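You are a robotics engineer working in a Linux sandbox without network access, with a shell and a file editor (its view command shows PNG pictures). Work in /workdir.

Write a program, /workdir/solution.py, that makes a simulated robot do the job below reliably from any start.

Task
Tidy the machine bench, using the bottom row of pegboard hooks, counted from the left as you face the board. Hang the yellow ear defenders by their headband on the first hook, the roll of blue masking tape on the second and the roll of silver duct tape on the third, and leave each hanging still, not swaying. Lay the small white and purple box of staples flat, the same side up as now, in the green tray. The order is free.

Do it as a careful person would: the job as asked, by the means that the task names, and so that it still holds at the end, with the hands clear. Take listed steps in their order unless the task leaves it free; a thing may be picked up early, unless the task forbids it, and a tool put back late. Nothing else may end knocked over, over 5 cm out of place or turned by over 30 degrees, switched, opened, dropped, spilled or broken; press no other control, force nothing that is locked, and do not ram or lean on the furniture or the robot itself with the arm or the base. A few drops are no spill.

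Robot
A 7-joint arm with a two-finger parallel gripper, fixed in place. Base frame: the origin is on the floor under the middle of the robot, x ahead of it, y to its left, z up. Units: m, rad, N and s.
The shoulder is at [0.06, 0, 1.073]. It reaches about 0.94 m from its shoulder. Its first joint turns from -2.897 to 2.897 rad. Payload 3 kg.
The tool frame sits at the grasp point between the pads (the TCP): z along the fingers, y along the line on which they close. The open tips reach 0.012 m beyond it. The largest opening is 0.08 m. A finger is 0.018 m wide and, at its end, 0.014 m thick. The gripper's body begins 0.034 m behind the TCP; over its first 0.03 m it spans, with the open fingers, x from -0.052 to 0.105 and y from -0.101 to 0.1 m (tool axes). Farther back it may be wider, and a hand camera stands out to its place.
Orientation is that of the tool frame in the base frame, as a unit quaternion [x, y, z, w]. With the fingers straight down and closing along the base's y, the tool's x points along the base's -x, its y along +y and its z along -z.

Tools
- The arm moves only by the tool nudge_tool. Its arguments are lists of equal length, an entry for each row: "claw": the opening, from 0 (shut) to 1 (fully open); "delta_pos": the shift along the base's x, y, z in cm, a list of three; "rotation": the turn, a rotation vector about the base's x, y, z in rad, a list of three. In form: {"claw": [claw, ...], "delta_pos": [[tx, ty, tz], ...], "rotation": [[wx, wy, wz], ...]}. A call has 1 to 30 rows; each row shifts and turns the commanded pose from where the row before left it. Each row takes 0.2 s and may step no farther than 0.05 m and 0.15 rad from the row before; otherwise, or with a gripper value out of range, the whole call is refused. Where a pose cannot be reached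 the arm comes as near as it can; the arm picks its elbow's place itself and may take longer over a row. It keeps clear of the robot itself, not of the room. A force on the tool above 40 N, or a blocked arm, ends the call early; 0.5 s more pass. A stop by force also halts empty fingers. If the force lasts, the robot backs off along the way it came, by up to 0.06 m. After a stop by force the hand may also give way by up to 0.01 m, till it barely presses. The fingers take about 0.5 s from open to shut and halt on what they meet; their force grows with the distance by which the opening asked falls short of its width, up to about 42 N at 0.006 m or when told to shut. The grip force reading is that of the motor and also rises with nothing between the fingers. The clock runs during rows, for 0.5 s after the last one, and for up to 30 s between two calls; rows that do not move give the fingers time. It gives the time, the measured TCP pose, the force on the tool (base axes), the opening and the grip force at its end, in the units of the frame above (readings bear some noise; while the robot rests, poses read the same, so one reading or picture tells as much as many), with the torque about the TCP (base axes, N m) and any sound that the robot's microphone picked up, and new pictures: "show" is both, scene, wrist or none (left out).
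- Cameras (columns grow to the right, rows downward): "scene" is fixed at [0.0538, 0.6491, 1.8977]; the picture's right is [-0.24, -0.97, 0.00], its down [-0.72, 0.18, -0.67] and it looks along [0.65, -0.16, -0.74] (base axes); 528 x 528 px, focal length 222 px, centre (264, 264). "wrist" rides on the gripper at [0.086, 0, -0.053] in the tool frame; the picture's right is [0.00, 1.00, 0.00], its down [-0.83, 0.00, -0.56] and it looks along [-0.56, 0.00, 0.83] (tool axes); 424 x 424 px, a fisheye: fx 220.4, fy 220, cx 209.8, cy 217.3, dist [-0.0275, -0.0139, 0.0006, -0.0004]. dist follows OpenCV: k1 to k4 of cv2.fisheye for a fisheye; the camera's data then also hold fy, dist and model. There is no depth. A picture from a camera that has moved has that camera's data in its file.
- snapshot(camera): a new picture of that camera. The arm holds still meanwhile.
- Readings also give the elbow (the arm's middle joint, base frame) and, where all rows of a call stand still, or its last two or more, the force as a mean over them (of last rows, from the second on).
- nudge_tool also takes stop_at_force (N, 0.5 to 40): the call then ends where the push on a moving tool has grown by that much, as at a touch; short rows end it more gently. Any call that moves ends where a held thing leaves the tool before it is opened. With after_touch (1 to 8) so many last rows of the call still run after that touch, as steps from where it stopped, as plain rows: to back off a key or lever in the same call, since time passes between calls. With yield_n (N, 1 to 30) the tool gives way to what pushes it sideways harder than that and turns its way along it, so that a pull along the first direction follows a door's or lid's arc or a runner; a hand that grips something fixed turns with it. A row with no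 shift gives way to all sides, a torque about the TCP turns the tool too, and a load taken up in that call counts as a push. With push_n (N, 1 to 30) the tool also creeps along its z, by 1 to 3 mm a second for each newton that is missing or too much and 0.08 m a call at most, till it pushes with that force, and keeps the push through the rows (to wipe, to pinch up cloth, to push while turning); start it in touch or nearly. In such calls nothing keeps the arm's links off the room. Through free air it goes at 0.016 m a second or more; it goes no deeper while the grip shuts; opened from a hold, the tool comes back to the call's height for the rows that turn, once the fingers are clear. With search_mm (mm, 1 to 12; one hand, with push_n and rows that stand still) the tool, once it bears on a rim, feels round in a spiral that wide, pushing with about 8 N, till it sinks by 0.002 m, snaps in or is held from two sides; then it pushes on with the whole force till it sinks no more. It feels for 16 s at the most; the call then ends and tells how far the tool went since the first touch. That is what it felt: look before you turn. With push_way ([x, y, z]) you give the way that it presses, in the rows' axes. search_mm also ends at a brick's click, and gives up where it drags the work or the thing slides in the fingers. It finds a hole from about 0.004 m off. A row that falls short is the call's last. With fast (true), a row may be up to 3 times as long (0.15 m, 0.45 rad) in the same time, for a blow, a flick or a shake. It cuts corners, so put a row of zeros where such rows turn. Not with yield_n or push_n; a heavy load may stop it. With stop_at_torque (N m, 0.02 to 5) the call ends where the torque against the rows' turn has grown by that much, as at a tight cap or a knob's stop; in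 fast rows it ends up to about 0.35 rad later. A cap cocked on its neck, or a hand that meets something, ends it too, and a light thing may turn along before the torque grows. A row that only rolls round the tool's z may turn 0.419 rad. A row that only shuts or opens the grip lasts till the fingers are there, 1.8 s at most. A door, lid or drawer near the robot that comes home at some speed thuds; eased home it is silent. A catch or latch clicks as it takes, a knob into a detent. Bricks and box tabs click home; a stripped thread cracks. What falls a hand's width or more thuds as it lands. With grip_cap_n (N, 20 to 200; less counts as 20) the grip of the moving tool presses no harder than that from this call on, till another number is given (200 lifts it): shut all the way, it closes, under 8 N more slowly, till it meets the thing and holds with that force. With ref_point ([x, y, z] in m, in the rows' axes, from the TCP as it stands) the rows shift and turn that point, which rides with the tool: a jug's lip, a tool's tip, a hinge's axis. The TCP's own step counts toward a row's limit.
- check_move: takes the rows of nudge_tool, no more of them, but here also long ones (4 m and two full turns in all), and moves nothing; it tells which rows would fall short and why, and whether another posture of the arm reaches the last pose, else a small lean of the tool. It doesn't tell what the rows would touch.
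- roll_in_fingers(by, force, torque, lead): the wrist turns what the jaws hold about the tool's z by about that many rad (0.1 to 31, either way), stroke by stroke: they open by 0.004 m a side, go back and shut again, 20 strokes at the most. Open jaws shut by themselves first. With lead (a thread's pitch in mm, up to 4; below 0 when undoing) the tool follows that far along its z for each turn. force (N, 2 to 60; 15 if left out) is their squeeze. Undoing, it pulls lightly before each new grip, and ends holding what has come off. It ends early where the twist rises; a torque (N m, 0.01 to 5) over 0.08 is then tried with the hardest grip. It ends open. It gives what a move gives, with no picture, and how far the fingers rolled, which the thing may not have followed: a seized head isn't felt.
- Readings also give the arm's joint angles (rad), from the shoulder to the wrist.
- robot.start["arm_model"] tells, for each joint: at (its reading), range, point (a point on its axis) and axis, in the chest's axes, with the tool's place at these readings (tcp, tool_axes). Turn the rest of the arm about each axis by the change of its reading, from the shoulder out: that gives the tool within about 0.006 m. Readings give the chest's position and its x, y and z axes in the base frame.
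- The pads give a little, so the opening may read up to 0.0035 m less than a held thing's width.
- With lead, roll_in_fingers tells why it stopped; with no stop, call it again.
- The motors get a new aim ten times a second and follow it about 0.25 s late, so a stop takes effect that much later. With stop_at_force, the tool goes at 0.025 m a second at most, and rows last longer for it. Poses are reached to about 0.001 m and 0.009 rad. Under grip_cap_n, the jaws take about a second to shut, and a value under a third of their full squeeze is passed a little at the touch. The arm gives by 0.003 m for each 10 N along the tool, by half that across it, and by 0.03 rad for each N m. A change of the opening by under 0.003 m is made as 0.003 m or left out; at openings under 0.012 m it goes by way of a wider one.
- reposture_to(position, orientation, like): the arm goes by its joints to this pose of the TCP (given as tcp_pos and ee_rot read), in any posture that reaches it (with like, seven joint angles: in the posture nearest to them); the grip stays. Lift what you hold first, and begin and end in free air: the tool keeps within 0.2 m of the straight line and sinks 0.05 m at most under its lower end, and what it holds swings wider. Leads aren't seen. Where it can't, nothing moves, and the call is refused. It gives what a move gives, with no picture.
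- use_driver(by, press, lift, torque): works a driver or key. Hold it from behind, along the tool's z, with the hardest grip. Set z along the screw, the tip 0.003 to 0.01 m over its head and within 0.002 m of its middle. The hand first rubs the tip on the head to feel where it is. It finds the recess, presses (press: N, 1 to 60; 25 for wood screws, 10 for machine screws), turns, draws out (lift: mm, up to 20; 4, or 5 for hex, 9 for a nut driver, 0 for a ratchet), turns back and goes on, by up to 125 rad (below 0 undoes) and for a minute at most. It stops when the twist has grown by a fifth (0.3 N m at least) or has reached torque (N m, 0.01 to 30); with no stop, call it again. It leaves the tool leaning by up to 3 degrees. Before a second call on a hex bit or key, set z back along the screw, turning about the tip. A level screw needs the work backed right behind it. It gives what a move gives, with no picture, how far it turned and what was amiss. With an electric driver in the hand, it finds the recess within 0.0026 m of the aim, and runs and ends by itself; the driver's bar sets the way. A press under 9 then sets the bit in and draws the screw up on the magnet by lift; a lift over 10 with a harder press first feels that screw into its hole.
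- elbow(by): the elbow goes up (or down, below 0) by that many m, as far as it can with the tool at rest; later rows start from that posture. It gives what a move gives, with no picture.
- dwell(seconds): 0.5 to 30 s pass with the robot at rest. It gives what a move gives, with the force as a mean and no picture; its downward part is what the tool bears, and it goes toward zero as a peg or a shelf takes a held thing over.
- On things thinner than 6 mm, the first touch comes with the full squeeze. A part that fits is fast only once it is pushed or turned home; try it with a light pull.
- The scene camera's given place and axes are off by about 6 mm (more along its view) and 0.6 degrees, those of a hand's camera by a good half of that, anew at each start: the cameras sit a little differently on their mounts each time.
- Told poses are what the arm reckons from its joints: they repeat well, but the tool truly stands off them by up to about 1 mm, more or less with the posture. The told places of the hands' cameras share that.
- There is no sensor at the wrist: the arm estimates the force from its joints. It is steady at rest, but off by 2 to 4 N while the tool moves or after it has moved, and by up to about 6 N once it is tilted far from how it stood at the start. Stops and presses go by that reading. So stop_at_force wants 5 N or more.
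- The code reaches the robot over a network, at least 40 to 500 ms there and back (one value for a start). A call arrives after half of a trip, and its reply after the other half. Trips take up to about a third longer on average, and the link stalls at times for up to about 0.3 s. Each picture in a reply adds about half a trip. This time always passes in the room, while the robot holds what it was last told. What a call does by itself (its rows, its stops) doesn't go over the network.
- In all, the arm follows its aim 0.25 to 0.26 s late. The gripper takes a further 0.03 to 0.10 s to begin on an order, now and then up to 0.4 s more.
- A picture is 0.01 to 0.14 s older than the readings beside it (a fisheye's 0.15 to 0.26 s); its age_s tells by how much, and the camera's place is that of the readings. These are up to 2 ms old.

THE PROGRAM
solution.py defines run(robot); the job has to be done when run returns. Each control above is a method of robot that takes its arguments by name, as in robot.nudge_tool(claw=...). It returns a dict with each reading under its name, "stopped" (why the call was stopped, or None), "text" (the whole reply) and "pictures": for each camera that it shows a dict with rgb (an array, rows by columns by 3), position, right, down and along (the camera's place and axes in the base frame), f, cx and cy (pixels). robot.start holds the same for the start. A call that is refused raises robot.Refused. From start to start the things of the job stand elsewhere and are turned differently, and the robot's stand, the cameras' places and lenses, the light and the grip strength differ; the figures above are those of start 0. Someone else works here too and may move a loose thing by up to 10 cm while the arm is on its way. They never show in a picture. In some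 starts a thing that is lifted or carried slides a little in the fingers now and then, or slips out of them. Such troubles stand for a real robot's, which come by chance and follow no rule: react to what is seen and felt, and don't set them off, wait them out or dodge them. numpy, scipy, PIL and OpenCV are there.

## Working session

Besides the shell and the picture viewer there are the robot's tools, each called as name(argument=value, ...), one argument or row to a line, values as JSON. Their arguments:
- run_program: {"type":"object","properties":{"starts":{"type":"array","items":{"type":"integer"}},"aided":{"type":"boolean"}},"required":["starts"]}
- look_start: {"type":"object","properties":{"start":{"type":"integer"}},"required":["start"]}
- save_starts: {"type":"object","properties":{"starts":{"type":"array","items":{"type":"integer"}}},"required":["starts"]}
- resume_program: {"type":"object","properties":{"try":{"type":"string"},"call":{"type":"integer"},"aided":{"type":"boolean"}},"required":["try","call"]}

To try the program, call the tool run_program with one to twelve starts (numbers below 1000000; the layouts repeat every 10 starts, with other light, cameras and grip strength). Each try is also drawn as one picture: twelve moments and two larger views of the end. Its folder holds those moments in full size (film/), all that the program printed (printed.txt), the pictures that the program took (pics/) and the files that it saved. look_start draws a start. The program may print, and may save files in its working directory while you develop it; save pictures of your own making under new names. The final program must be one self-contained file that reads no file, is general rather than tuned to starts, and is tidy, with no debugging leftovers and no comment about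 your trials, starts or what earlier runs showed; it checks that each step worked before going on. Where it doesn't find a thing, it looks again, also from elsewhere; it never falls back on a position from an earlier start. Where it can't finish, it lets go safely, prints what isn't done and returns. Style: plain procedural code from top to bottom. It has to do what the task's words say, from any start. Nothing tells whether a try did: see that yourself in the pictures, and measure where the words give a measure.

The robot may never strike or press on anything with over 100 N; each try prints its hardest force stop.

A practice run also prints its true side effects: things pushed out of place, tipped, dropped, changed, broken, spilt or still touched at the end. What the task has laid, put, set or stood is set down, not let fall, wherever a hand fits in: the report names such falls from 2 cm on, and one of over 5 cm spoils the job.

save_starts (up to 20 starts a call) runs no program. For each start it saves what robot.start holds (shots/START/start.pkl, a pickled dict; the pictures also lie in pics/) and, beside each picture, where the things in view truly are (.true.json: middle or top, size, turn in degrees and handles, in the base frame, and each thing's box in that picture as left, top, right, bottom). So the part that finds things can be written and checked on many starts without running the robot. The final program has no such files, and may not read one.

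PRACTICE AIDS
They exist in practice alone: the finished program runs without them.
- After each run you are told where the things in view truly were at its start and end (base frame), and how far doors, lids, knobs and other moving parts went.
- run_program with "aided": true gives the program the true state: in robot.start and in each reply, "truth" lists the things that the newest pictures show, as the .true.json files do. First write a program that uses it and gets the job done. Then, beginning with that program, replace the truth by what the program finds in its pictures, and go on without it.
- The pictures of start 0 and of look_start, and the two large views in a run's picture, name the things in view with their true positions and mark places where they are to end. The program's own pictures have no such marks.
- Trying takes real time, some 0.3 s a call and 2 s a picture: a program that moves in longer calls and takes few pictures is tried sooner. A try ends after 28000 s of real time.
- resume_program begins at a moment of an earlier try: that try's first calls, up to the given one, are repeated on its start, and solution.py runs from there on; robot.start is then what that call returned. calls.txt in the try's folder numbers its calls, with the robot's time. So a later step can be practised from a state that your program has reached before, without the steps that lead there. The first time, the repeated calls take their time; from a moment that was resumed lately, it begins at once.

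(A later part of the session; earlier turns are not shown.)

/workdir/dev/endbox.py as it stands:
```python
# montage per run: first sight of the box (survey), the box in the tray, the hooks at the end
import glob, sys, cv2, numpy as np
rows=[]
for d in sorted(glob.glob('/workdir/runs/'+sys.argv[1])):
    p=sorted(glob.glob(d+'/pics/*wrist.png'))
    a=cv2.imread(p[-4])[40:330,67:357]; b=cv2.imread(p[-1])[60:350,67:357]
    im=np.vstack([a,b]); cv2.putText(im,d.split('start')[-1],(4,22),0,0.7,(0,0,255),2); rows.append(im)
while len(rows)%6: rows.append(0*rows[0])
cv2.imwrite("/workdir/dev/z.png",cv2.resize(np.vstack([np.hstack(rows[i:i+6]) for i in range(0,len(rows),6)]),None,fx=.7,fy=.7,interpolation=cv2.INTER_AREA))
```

run_program(
  starts=[500,511,522,533,544,555,566,577,588,599],
)

```text
start 500: the program ran to its end; ended at 393 s after 147 calls; force stops 0; side effects: none; picture: runs/031_start500/film.png
truly, at the start (base frame, m): ear defenders middle [0.629, 0.322, 0.921], turned 141.0 degrees; bottom left pegboard hook top [0.36, 0.81, 1.503], turned -45.0 degrees; masking tape middle [0.383, 0.39, 0.892], turned 108.0 degrees; bottom second pegboard hook top [0.551, 0.642, 1.502], turned -45.0 degrees; duct tape middle [0.351, 0.17, 0.904], turned 33.0 degrees; bottom third pegboard hook top [0.701, 0.468, 1.503], turned -45.0 degrees; staple box middle [0.499, 0.197, 0.892], turned 133.0 degrees; offcuts tray inside top [0.573, -0.021, 0.928], turned 135.0 degrees; borer quill middle [0.746, 0.011, 1.114], slid to -0.0 (shut 0.0, open 0.05); borer spindle middle [0.746, 0.011, 1.018], turned to 0.0 degrees (shut 0.0, open 360.0); offcuts tray middle [0.573, -0.021, 0.96], turned 135.0 degrees; masking tape middle [0.899, 0.307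, 1.465], turned 124.0 degrees; putty jar middle [0.624, 0.535, 1.335], turned -44.0 degrees
truly, at the end (base frame, m): ear defenders middle [0.35, 0.804, 1.418], turned -48.0 degrees; bottom left pegboard hook top [0.36, 0.81, 1.503], turned -45.0 degrees; masking tape middle [0.552, 0.643, 1.465], turned -46.0 degrees; bottom second pegboard hook top [0.551, 0.642, 1.502], turned -45.0 degrees; duct tape middle [0.701, 0.469, 1.466], turned 133.0 degrees; bottom third pegboard hook top [0.701, 0.468, 1.503], turned -45.0 degrees; putty jar middle [0.509, 0.649, 1.335], turned -51.0 degrees; putty jar middle [0.566, 0.592, 1.335], turned -49.0 degrees; putty jar middle [0.449, 0.708, 1.335], turned -46.0 degrees; putty jar middle [0.624, 0.535, 1.335], turned -44.0 degrees; masking tape middle [0.647, 0.558, 1.669], turned 124.0 degrees; masking tape middle [0.379, 0.829, 1.668], turned 125.0 degrees
truly, parts that move: borer quill slides from 0 (shut) to 50 (open) mm: -0 at the start, -0 to -0 on the way, -0 at the end; borer spindle turns from 0 (shut) to 360 (open) degrees: 0 at the start, 0 to 0 on the way, 0 at the end; borer switch turns from -24 (shut) to 24 (open) degrees: -24 at the start, -24 to -24 on the way, -24 at the end; borer feed lever turns from 0 (shut) to 60 (open) degrees: -0 at the start, -0 to -0 on the way, -0 at the end; nailer contact tip slides from 0 (shut) to 6 (open) mm: -0 at the start, -0 to -0 on the way, -0 at the end; nailer trigger slides from 0 (shut) to 8 (open) mm: -0 at the start, -0 to -0 on the way, -0 at the end
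Trouble: the staple box slipped out of the fingers.
All is done.

start 511: the program ran to its end; ended at 308 s after 123 calls; force stops 0; side effects: none; picture: runs/031_start511/film.png
truly, at the start (base frame, m): ear defenders middle [0.723, -0.243, 0.921], turned 35.0 degrees; bottom left pegboard hook top [0.877, 0.268, 1.503], turned -90.0 degrees; masking tape middle [0.455, -0.027, 0.892], turned -56.0 degrees; bottom second pegboard hook top [0.893, 0.014, 1.502], turned -90.0 degrees; duct tape middle [0.396, -0.196, 0.904], turned -16.0 degrees; bottom third pegboard hook top [0.877, -0.214, 1.503], turned -90.0 degrees; staple box middle [0.62, 0.027, 0.892], turned 85.0 degrees; offcuts tray inside top [0.44, -0.47, 0.928], turned 90.0 degrees; putty jar middle [0.869, -0.032, 1.335], turned -94.0 degrees; putty jar middle [0.869, -0.113, 1.335], turned -89.0 degrees; putty jar middle [0.868, 0.049, 1.335], turned -96.0 degrees; putty jar middle [0.868, 0.134, 1.335], turned -91.0 degrees
truly, at the end (base frame, m): ear defenders middle [0.867, 0.266, 1.419], turned -82.0 degrees; bottom left pegboard hook top [0.877, 0.268, 1.503], turned -90.0 degrees; masking tape middle [0.893, 0.014, 1.464], turned 88.0 degrees; bottom second pegboard hook top [0.893, 0.014, 1.502], turned -90.0 degrees; duct tape middle [0.877, -0.214, 1.466], turned -78.0 degrees; bottom third pegboard hook top [0.877, -0.214, 1.503], turned -90.0 degrees; staple box middle [0.428, -0.453, 0.94], turned 18.0 degrees; offcuts tray inside top [0.44, -0.47, 0.928], turned 90.0 degrees; putty jar middle [0.868, 0.049, 1.335], turned -96.0 degrees; putty jar middle [0.869, -0.032, 1.335], turned -94.0 degrees; putty jar middle [0.868, 0.134, 1.335], turned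 -91.0 degrees; putty jar middle [0.869, -0.113, 1.335], turned -89.0 degrees; masking tape middle [0.903, -0.113, 1.669], turned 79.0 degrees; masking tape middle [0.904, 0.268, 1.668], turned 80.0 degrees
truly, parts that move: borer switch turns from -24 (shut) to 24 (open) degrees: -24 at the start, -24 to -24 on the way, -24 at the end; borer quill slides from 0 (shut) to 50 (open) mm: -0 at the start, -0 to -0 on the way, -0 at the end; borer spindle turns from 0 (shut) to 360 (open) degrees: 0 at the start, 0 to 0 on the way, 0 at the end; nailer contact tip slides from 0 (shut) to 6 (open) mm: -0 at the start, -0 to -0 on the way, -0 at the end; nailer trigger slides from 0 (shut) to 8 (open) mm: -0 at the start, -0 to -0 on the way, -0 at the end; borer feed lever turns from 0 (shut) to 60 (open) degrees: -0 at the start, -0 to -0 on the way, -0 at the end
All is done.

start 522: the program ran to its end; ended at 280 s after 115 calls; force stops 0; side effects: none; picture: runs/031_start522/film.png
truly, at the start (base frame, m): ear defenders middle [0.516, 0.332, 0.921], turned 45.0 degrees; bottom left pegboard hook top [0.324, 0.845, 1.503], turned -45.0 degrees; masking tape middle [0.233, 0.378, 0.892], turned 72.0 degrees; bottom second pegboard hook top [0.516, 0.677, 1.502], turned -45.0 degrees; duct tape middle [0.301, 0.12, 0.904], turned -157.0 degrees; bottom third pegboard hook top [0.665, 0.504, 1.503], turned -45.0 degrees; staple box middle [0.378, 0.277, 0.892], turned -13.0 degrees; offcuts tray inside top [0.537, 0.014, 0.928], turned 135.0 degrees; borer feed lever middle [0.721, -0.062, 1.324], turned to -0.0 degrees (shut 0.0, open 60.0); borer quill middle [0.711, 0.046, 1.114], slid to -0.0 (shut 0.0, open 0.05); borer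 spindle middle [0.711, 0.046, 1.018], turned to 0.0 degrees (shut 0.0, open 360.0); offcuts tray middle [0.537, 0.014, 0.96], turned 135.0 degrees
truly, at the end (base frame, m): ear defenders middle [0.316, 0.844, 1.418], turned -49.0 degrees; bottom left pegboard hook top [0.324, 0.845, 1.503], turned -45.0 degrees; masking tape middle [0.515, 0.677, 1.465], turned 146.0 degrees; bottom second pegboard hook top [0.516, 0.677, 1.502], turned -45.0 degrees; duct tape middle [0.666, 0.504, 1.465], turned -125.0 degrees; bottom third pegboard hook top [0.665, 0.504, 1.503], turned -45.0 degrees; staple box middle [0.517, 0.019, 0.94], turned -118.0 degrees; offcuts tray inside top [0.537, 0.014, 0.928], turned 135.0 degrees; putty jar middle [0.473, 0.684, 1.335], turned -51.0 degrees; putty jar middle [0.531, 0.627, 1.335], turned -49.0 degrees; putty jar middle [0.413, 0.744, 1.335], turned -46.0 degrees; putty jar middle [0.588, 0.57, 1.335], turned -44.0 degrees; masking tape middle [0.612, 0.594, 1.669], turned 124.0 degrees; masking tape middle [0.343, 0.864, 1.668], turned 125.0 degrees
truly, parts that move: borer feed lever turns from 0 (shut) to 60 (open) degrees: -0 at the start, -0 to -0 on the way, -0 at the end; borer quill slides from 0 (shut) to 50 (open) mm: -0 at the start, -0 to -0 on the way, -0 at the end; borer spindle turns from 0 (shut) to 360 (open) degrees: 0 at the start, 0 to 0 on the way, 0 at the end; borer switch turns from -24 (shut) to 24 (open) degrees: -24 at the start, -24 to -24 on the way, -24 at the end; nailer contact tip slides from 0 (shut) to 6 (open) mm: -0 at the start, -0 to -0 on the way, -0 at the end; nailer trigger slides from 0 (shut) to 8 (open) mm: -0 at the start, -0 to -0 on the way, -0 at the end
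All is done.

start 533: the program ran to its end; ended at 290 s after 116 calls; force stops 0; side effects: none; picture: runs/031_start533/film.png
truly, at the start (base frame, m): ear defenders middle [0.59, 0.27, 0.921], turned -116.0 degrees; bottom left pegboard hook top [0.36, 0.81, 1.503], turned -45.0 degrees; masking tape middle [0.231, 0.293, 0.892], turned 16.0 degrees; bottom second pegboard hook top [0.551, 0.642, 1.502], turned -45.0 degrees; duct tape middle [0.353, 0.162, 0.904], turned -144.0 degrees; bottom third pegboard hook top [0.701, 0.468, 1.503], turned -45.0 degrees; staple box middle [0.359, 0.452, 0.892], turned -90.0 degrees; offcuts tray inside top [0.573, -0.021, 0.928], turned 135.0 degrees; borer switch middle [0.704, -0.032, 1.236], turned to -24.0 degrees (shut -24.0, open 24.0); borer feed lever middle [0.756, -0.097, 1.324], turned to -0.0 degrees (shut 0.0, open 60.0); borer quill middle [0.746, 0.011, 1.114], slid to -0.0 (shut 0.0, open 0.05); borer spindle middle [0.746, 0.011, 1.018], turned to 0.0 degrees (shut 0.0, open 360.0); offcuts tray middle [0.573, -0.021, 0.96], turned 135.0 degrees
truly, at the end (base frame, m): ear defenders middle [0.353, 0.803, 1.419], turned -36.0 degrees; bottom left pegboard hook top [0.36, 0.81, 1.503], turned -45.0 degrees; masking tape middle [0.552, 0.643, 1.464], turned 135.0 degrees; bottom second pegboard hook top [0.551, 0.642, 1.502], turned -45.0 degrees; duct tape middle [0.702, 0.469, 1.466], turned -47.0 degrees; bottom third pegboard hook top [0.701, 0.468, 1.503], turned -45.0 degrees; staple box middle [0.568, 0.0, 0.94], turned -135.0 degrees; offcuts tray inside top [0.573, -0.021, 0.928], turned 135.0 degrees; putty jar middle [0.509, 0.649, 1.335], turned -51.0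 degrees; putty jar middle [0.566, 0.592, 1.335], turned -49.0 degrees; putty jar middle [0.449, 0.708, 1.335], turned -46.0 degrees; putty jar middle [0.624, 0.535, 1.335], turned -44.0 degrees; masking tape middle [0.647, 0.558, 1.669], turned 124.0 degrees; masking tape middle [0.379, 0.829, 1.668], turned 125.0 degrees
truly, parts that move: borer switch turns from -24 (shut) to 24 (open) degrees: -24 at the start, -24 to -24 on the way, -24 at the end; borer feed lever turns from 0 (shut) to 60 (open) degrees: -0 at the start, -0 to -0 on the way, -0 at the end; borer quill slides from 0 (shut) to 50 (open) mm: -0 at the start, -0 to -0 on the way, -0 at the end; borer spindle turns from 0 (shut) to 360 (open) degrees: 0 at the start, 0 to 0 on the way, 0 at the end; nailer contact tip slides from 0 (shut) to 6 (open) mm: -0 at the start, -0 to -0 on the way, -0 at the end; nailer trigger slides from 0 (shut) to 8 (open) mm: -0 at the start, -0 to -0 on the way, -0 at the end
All is done.

start 544: the program ran to its end; ended at 372 s after 141 calls; force stops 0; side effects: none; picture: runs/031_start544/film.png
truly, at the start (base frame, m): ear defenders middle [0.661, -0.095, 0.921], turned 82.0 degrees; bottom left pegboard hook top [0.827, 0.418, 1.503], turned -90.0 degrees; masking tape middle [0.331, 0.151, 0.892], turned 11.0 degrees; bottom second pegboard hook top [0.843, 0.164, 1.502], turned -90.0 degrees; duct tape middle [0.414, -0.065, 0.904], turned 55.0 degrees; bottom third pegboard hook top [0.827, -0.064, 1.503], turned -90.0 degrees; staple box middle [0.8, 0.073, 0.892], turned 170.0 degrees; offcuts tray inside top [0.39, -0.32, 0.928], turned 90.0 degrees; putty jar middle [0.819, 0.037, 1.335], turned -89.0 degrees;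 putty jar middle [0.819, 0.118, 1.335], turned -94.0 degrees; putty jar middle [0.818, 0.199, 1.335], turned -96.0 degrees
truly, at the end (base frame, m): ear defenders middle [0.825, 0.423, 1.418], turned -91.0 degrees; bottom left pegboard hook top [0.827, 0.418, 1.503], turned -90.0 degrees; masking tape middle [0.844, 0.164, 1.465], turned 91.0 degrees; bottom second pegboard hook top [0.843, 0.164, 1.502], turned -90.0 degrees; duct tape middle [0.827, -0.064, 1.466], turned 89.0 degrees; bottom third pegboard hook top [0.827, -0.064, 1.503], turned -90.0 degrees; staple box middle [0.365, -0.303, 0.94], turned 17.0 degrees; offcuts tray inside top [0.39, -0.32, 0.928], turned 90.0 degrees; putty jar middle [0.818, 0.199, 1.335], turned -96.0 degrees; putty jar middle [0.819, 0.118, 1.335], turned -94.0 degrees; putty jar middle [0.818, 0.284, 1.335], turned -91.0 degrees; putty jar middle [0.819, 0.037, 1.335], turned -89.0 degrees; masking tape middle [0.853, 0.037, 1.669], turned 79.0 degrees; masking tape middle [0.854, 0.418, 1.668], turned 80.0 degrees
truly, parts that move: borer switch turns from -24 (shut) to 24 (open) degrees: -24 at the start, -24 to -24 on the way, -24 at the end; borer quill slides from 0 (shut) to 50 (open) mm: -0 at the start, -0 to -0 on the way, -0 at the end; borer spindle turns from 0 (shut) to 360 (open) degrees: 0 at the start, 0 to 0 on the way, 0 at the end; nailer contact tip slides from 0 (shut) to 6 (open) mm: -0 at the start, -0 to -0 on the way, -0 at the end; nailer trigger slides from 0 (shut) to 8 (open) mm: -0 at the start, -0 to -0 on the way, -0 at the end; borer feed lever turns from 0 (shut) to 60 (open) degrees: -0 at the start, -0 to -0 on the way, -0 at the end
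All is done.

start 555: the program ran to its end; ended at 289 s after 122 calls; force stops 0; side effects: none; picture: runs/031_start555/film.png
truly, at the start (base frame, m): ear defenders middle [0.613, 0.433, 0.921], turned -12.0 degrees; bottom left pegboard hook top [0.36, 0.81, 1.503], turned -45.0 degrees; masking tape middle [0.205, 0.288, 0.892], turned -9.0 degrees; bottom second pegboard hook top [0.551, 0.642, 1.502], turned -45.0 degrees; duct tape middle [0.371, 0.199, 0.904], turned 39.0 degrees; bottom third pegboard hook top [0.701, 0.468, 1.503], turned -45.0 degrees; staple box middle [0.375, 0.445, 0.892], turned -37.0 degrees; offcuts tray inside top [0.573, -0.021, 0.928], turned 135.0 degrees; borer switch middle [0.704, -0.032, 1.236], turned to -24.0 degrees (shut -24.0, open 24.0); borer feed lever middle [0.756, -0.097, 1.324], turned to -0.0 degrees (shut 0.0, open 60.0); borer quill middle [0.746, 0.011, 1.114], slid to -0.0 (shut 0.0, open 0.05); borer spindle middle [0.746, 0.011, 1.018], turned to 0.0 degrees (shut 0.0, open 360.0); offcuts tray middle [0.573, -0.021, 0.96], turned 135.0 degrees
truly, at the end (base frame, m): ear defenders middle [0.355, 0.805, 1.419], turned -37.0 degrees; bottom left pegboard hook top [0.36, 0.81, 1.503], turned -45.0 degrees; masking tape middle [0.552, 0.643, 1.465], turned 132.0 degrees; bottom second pegboard hook top [0.551, 0.642, 1.502], turned -45.0 degrees; duct tape middle [0.701, 0.469, 1.466], turned 127.0 degrees; bottom third pegboard hook top [0.701, 0.468, 1.503], turned -45.0 degrees; putty jar middle [0.509, 0.649, 1.335], turned -51.0 degrees; putty jar middle [0.566, 0.592, 1.335], turned -49.0 degrees; putty jar middle [0.449, 0.708, 1.335], turned -46.0 degrees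; putty jar middle [0.624, 0.535, 1.335], turned -44.0 degrees; masking tape middle [0.647, 0.558, 1.669], turned 124.0 degrees; masking tape middle [0.379, 0.829, 1.668], turned 125.0 degrees
truly, parts that move: borer switch turns from -24 (shut) to 24 (open) degrees: -24 at the start, -24 to -24 on the way, -24 at the end; borer feed lever turns from 0 (shut) to 60 (open) degrees: -0 at the start, -0 to -0 on the way, -0 at the end; borer quill slides from 0 (shut) to 50 (open) mm: -0 at the start, -0 to -0 on the way, -0 at the end; borer spindle turns from 0 (shut) to 360 (open) degrees: 0 at the start, 0 to 0 on the way, 0 at the end; nailer contact tip slides from 0 (shut) to 6 (open) mm: -0 at the start, -0 to -0 on the way, -0 at the end; nailer trigger slides from 0 (shut) to 8 (open) mm: -0 at the start, -0 to -0 on the way, -0 at the end
All is done.

start 566: the program ran to its end; ended at 295 s after 119 calls; force stops 0; side effects: none; picture: runs/031_start566/film.png
truly, at the start (base frame, m): ear defenders middle [0.595, 0.44, 0.921], turned 6.0 degrees; bottom left pegboard hook top [0.36, 0.81, 1.503], turned -45.0 degrees; masking tape middle [0.175, 0.248, 0.892], turned -103.0 degrees; bottom second pegboard hook top [0.551, 0.642, 1.502], turned -45.0 degrees; duct tape middle [0.355, 0.186, 0.904], turned 45.0 degrees; bottom third pegboard hook top [0.701, 0.468, 1.503], turned -45.0 degrees; staple box middle [0.447, 0.264, 0.892], turned -31.0 degrees; offcuts tray inside top [0.573, -0.021, 0.928], turned 135.0 degrees; borer quill middle [0.746, 0.011, 1.114], slid to -0.0 (shut 0.0, open 0.05); borer feed lever middle [0.756, -0.097, 1.324], turned to -0.0 degrees (shut 0.0, open 60.0); borer spindle middle [0.746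, 0.011, 1.018], turned to 0.0 degrees (shut 0.0, open 360.0); offcuts tray middle [0.573, -0.021, 0.96], turned 135.0 degrees; masking tape middle [0.899, 0.307, 1.465], turned 124.0 degrees; putty jar middle [0.624, 0.535, 1.335], turned -44.0 degrees
truly, at the end (base frame, m): ear defenders middle [0.354, 0.804, 1.418], turned -35.0 degrees; bottom left pegboard hook top [0.36, 0.81, 1.503], turned -45.0 degrees; masking tape middle [0.552, 0.643, 1.464], turned -42.0 degrees; bottom second pegboard hook top [0.551, 0.642, 1.502], turned -45.0 degrees; duct tape middle [0.702, 0.47, 1.465], turned 130.0 degrees; bottom third pegboard hook top [0.701, 0.468, 1.503], turned -45.0 degrees; staple box middle [0.553, -0.016, 0.94], turned 62.0 degrees; offcuts tray inside top [0.573, -0.021, 0.928], turned 135.0 degrees; putty jar middle [0.509, 0.649, 1.335], turned -51.0 degrees; putty jar middle [0.566, 0.592, 1.335], turned -49.0 degrees; putty jar middle [0.449, 0.708, 1.335], turned -46.0 degrees; putty jar middle [0.624, 0.535, 1.335], turned -44.0 degrees; masking tape middle [0.647, 0.558, 1.669], turned 124.0 degrees; masking tape middle [0.379, 0.829, 1.668], turned 125.0 degrees
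truly, parts that move: borer quill slides from 0 (shut) to 50 (open) mm: -0 at the start, -0 to -0 on the way, -0 at the end; borer feed lever turns from 0 (shut) to 60 (open) degrees: -0 at the start, -0 to -0 on the way, -0 at the end; borer spindle turns from 0 (shut) to 360 (open) degrees: 0 at the start, 0 to 0 on the way, 0 at the end; borer switch turns from -24 (shut) to 24 (open) degrees: -24 at the start, -24 to -24 on the way, -24 at the end; nailer contact tip slides from 0 (shut) to 6 (open) mm: -0 at the start, -0 to -0 on the way, -0 at the end; nailer trigger slides from 0 (shut) to 8 (open) mm: -0 at the start, -0 to -0 on the way, -0 at the end
All is done.

start 577: the program ran to its end; ended at 321 s after 138 calls; force stops 0; side effects: none; picture: runs/031_start577/film.png
truly, at the start (base frame, m): ear defenders middle [0.578, 0.308, 0.921], turned 46.0 degrees; bottom left pegboard hook top [0.36, 0.81, 1.503], turned -45.0 degrees; masking tape middle [0.177, 0.268, 0.892], turned -67.0 degrees; bottom second pegboard hook top [0.551, 0.642, 1.502], turned -45.0 degrees; duct tape middle [0.291, 0.117, 0.904], turned -171.0 degrees; bottom third pegboard hook top [0.701, 0.468, 1.503], turned -45.0 degrees; staple box middle [0.253, 0.569, 0.892], turned -57.0 degrees; offcuts tray inside top [0.573, -0.021, 0.928], turned 135.0 degrees; borer switch middle [0.704, -0.032, 1.236], turned to -24.0 degrees (shut -24.0, open 24.0); borer feed lever middle [0.756, -0.097, 1.324], turned to -0.0 degrees (shut 0.0, open 60.0); borer quill middle [0.746, 0.011, 1.114], slid to -0.0 (shut 0.0, open 0.05); borer spindle middle [0.746, 0.011, 1.018], turned to 0.0 degrees (shut 0.0, open 360.0); offcuts tray middle [0.573, -0.021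, 0.96], turned 135.0 degrees
truly, at the end (base frame, m): ear defenders middle [0.355, 0.803, 1.419], turned -37.0 degrees; bottom left pegboard hook top [0.36, 0.81, 1.503], turned -45.0 degrees; masking tape middle [0.551, 0.641, 1.465], turned -34.0 degrees; bottom second pegboard hook top [0.551, 0.642, 1.502], turned -45.0 degrees; duct tape middle [0.701, 0.469, 1.465], turned -50.0 degrees; bottom third pegboard hook top [0.701, 0.468, 1.503], turned -45.0 degrees; putty jar middle [0.509, 0.649, 1.335], turned -51.0 degrees; putty jar middle [0.566, 0.592, 1.335], turned -49.0 degrees; putty jar middle [0.449, 0.708, 1.335], turned -46.0 degrees; putty jar middle [0.624, 0.535, 1.335], turned -44.0 degrees; masking tape middle [0.647, 0.558, 1.669], turned 124.0 degrees; masking tape middle [0.379, 0.829, 1.668], turned 125.0 degrees
truly, parts that move: borer switch turns from -24 (shut) to 24 (open) degrees: -24 at the start, -24 to -24 on the way, -24 at the end; borer feed lever turns from 0 (shut) to 60 (open) degrees: -0 at the start, -0 to -0 on the way, -0 at the end; borer quill slides from 0 (shut) to 50 (open) mm: -0 at the start, -0 to -0 on the way, -0 at the end; borer spindle turns from 0 (shut) to 360 (open) degrees: 0 at the start, 0 to 0 on the way, 0 at the end; nailer contact tip slides from 0 (shut) to 6 (open) mm: -0 at the start, -0 to -0 on the way, -0 at the end; nailer trigger slides from 0 (shut) to 8 (open) mm: -0 at the start, -0 to -0 on the way, -0 at the end
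Trouble: the staple box slipped out of the fingers.
All is done.

start 588: the program ran to its end; ended at 367 s after 140 calls; force stops 0; side effects: none; picture: runs/031_start588/film.png
truly, at the start (base frame, m): ear defenders middle [0.618, 0.322, 0.921], turned 126.0 degrees; bottom left pegboard hook top [0.36, 0.81, 1.503], turned -45.0 degrees; masking tape middle [0.25, 0.345, 0.892], turned 31.0 degrees; bottom second pegboard hook top [0.551, 0.642, 1.502], turned -45.0 degrees; duct tape middle [0.364, 0.221, 0.904], turned 148.0 degrees; bottom third pegboard hook top [0.701, 0.468, 1.503], turned -45.0 degrees; staple box middle [0.287, 0.601, 0.892], turned -29.0 degrees; offcuts tray inside top [0.573, -0.021, 0.928], turned 135.0 degrees; borer switch middle [0.704, -0.032, 1.236], turned to -24.0 degrees (shut -24.0, open 24.0); borer feed lever middle [0.756, -0.097, 1.324], turned to -0.0 degrees (shut 0.0, open 60.0); borer quill middle [0.746, 0.011, 1.114], slid to -0.0 (shut 0.0, open 0.05); borer spindle middle [0.746, 0.011, 1.018], turned to 0.0 degrees (shut 0.0, open 360.0); offcuts tray middle [0.573, -0.021, 0.96], turned 135.0 degrees
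truly, at the end (base frame, m): ear defenders middle [0.346, 0.802, 1.418], turned -46.0 degrees; bottom left pegboard hook top [0.36, 0.81, 1.503], turned -45.0 degrees; masking tape middle [0.551, 0.642, 1.464], turned 136.0 degrees; bottom second pegboard hook top [0.551, 0.642, 1.502], turned -45.0 degrees; duct tape middle [0.701, 0.469, 1.466], turned 139.0 degrees; bottom third pegboard hook top [0.701, 0.468, 1.503], turned -45.0 degrees; putty jar middle [0.509, 0.649, 1.335], turned -51.0 degrees; putty jar middle [0.566, 0.592, 1.335], turned -49.0 degrees; putty jar middle [0.449, 0.708, 1.335], turned -46.0 degrees; putty jar middle [0.624, 0.535, 1.335], turned -44.0 degrees; masking tape middle [0.647, 0.558, 1.669], turned 124.0 degrees; masking tape middle [0.379, 0.829, 1.668], turned 125.0 degrees
truly, parts that move: borer switch turns from -24 (shut) to 24 (open) degrees: -24 at the start, -24 to -24 on the way, -24 at the end; borer feed lever turns from 0 (shut) to 60 (open) degrees: -0 at the start, -0 to -0 on the way, -0 at the end; borer quill slides from 0 (shut) to 50 (open) mm: -0 at the start, -0 to -0 on the way, -0 at the end; borer spindle turns from 0 (shut) to 360 (open) degrees: 0 at the start, 0 to 0 on the way, 0 at the end; nailer contact tip slides from 0 (shut) to 6 (open) mm: -0 at the start, -0 to -0 on the way, -0 at the end; nailer trigger slides from 0 (shut) to 8 (open) mm: -0 at the start, -0 to -0 on the way, -0 at the end
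Trouble: the duct tape slipped out of the fingers.
All is done.

start 599: the program ran to its end; ended at 289 s after 118 calls; force stops 0; side effects: none; picture: runs/031_start599/film.png
truly, at the start (base frame, m): ear defenders middle [0.681, -0.077, 0.921], turned -67.0 degrees; bottom left pegboard hook top [0.827, 0.418, 1.503], turned -90.0 degrees; masking tape middle [0.327, 0.128, 0.892], turned 122.0 degrees; bottom second pegboard hook top [0.843, 0.164, 1.502], turned -90.0 degrees; duct tape middle [0.315, -0.058, 0.904], turned -31.0 degrees; bottom third pegboard hook top [0.827, -0.064, 1.503], turned -90.0 degrees; staple box middle [0.577, 0.28, 0.892], turned -86.0 degrees; offcuts tray inside top [0.39, -0.32, 0.928], turned 90.0 degrees; putty jar middle [0.819, 0.037, 1.335], turned -89.0 degrees; putty jar middle [0.819, 0.118, 1.335], turned -94.0 degrees; putty jar middle [0.818, 0.199, 1.335], turned -96.0 degrees; putty jar middle [0.818, 0.284, 1.335], turned -91.0 degrees
truly, at the end (base frame, m): ear defenders middle [0.821, 0.423, 1.418], turned -93.0 degrees; bottom left pegboard hook top [0.827, 0.418, 1.503], turned -90.0 degrees; masking tape middle [0.843, 0.165, 1.465], turned -98.0 degrees; bottom second pegboard hook top [0.843, 0.164, 1.502], turned -90.0 degrees; duct tape middle [0.827, -0.064, 1.466], turned 77.0 degrees; bottom third pegboard hook top [0.827, -0.064, 1.503], turned -90.0 degrees; staple box middle [0.414, -0.302, 0.94], turned -180.0 degrees; offcuts tray inside top [0.39, -0.32, 0.928], turned 90.0 degrees; putty jar middle [0.818, 0.199, 1.335], turned -96.0 degrees; putty jar middle [0.819, 0.118, 1.335], turned -94.0 degrees; putty jar middle [0.818, 0.284, 1.335], turned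 -91.0 degrees; putty jar middle [0.819, 0.037, 1.335], turned -89.0 degrees; masking tape middle [0.853, 0.037, 1.669], turned 79.0 degrees; masking tape middle [0.854, 0.418, 1.668], turned 80.0 degrees
truly, parts that move: borer switch turns from -24 (shut) to 24 (open) degrees: -24 at the start, -24 to -24 on the way, -24 at the end; borer quill slides from 0 (shut) to 50 (open) mm: -0 at the start, -0 to -0 on the way, -0 at the end; borer spindle turns from 0 (shut) to 360 (open) degrees: 0 at the start, 0 to 0 on the way, 0 at the end; nailer contact tip slides from 0 (shut) to 6 (open) mm: -0 at the start, -0 to -0 on the way, -0 at the end; nailer trigger slides from 0 (shut) to 8 (open) mm: -0 at the start, -0 to -0 on the way, -0 at the end; borer feed lever turns from 0 (shut) to 60 (open) degrees: -0 at the start, -0 to -0 on the way, -0 at the end
All is done.
```

```bash
cd /workdir/dev; python endbox.py '031_*'
```

```text
(no output)
```

View /workdir/dev/z.png

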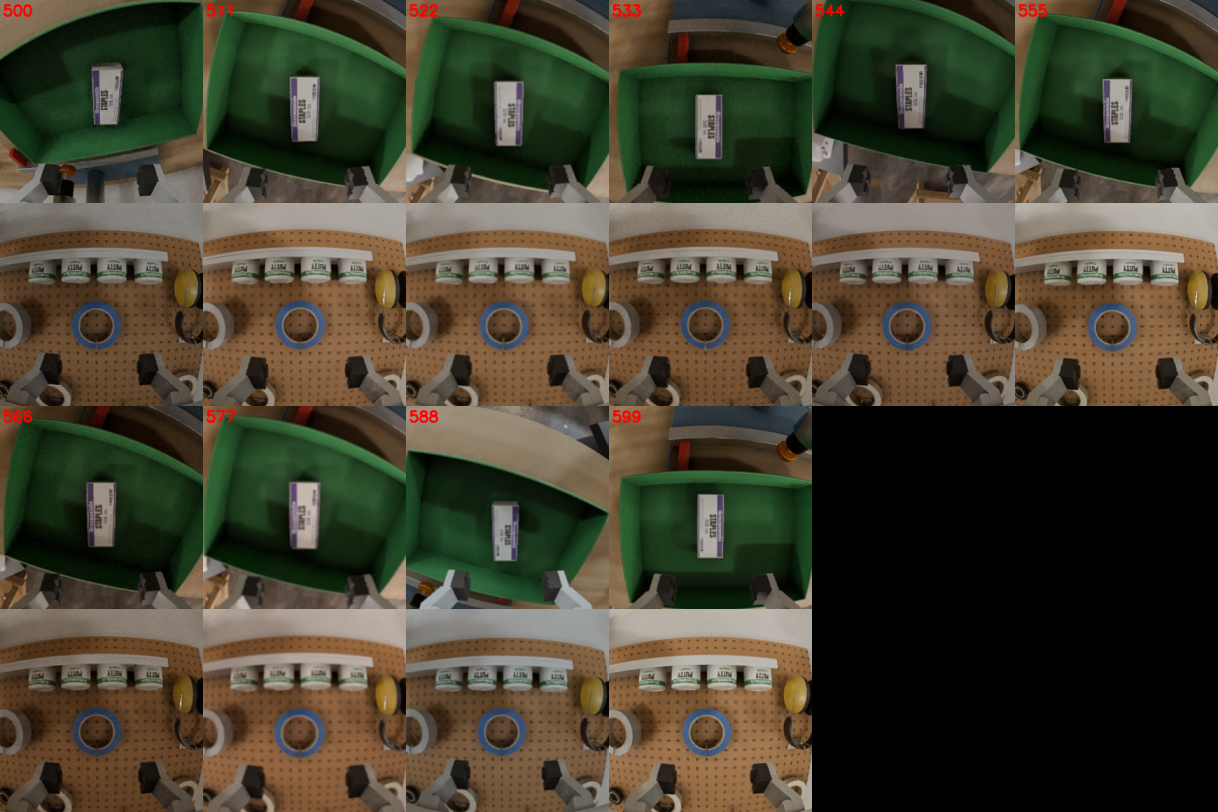

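```bash
cd /workdir/dev; python endbox.py '027_*'; cmp ../solution.py final_v2.py && echo same
```

```text
same
```

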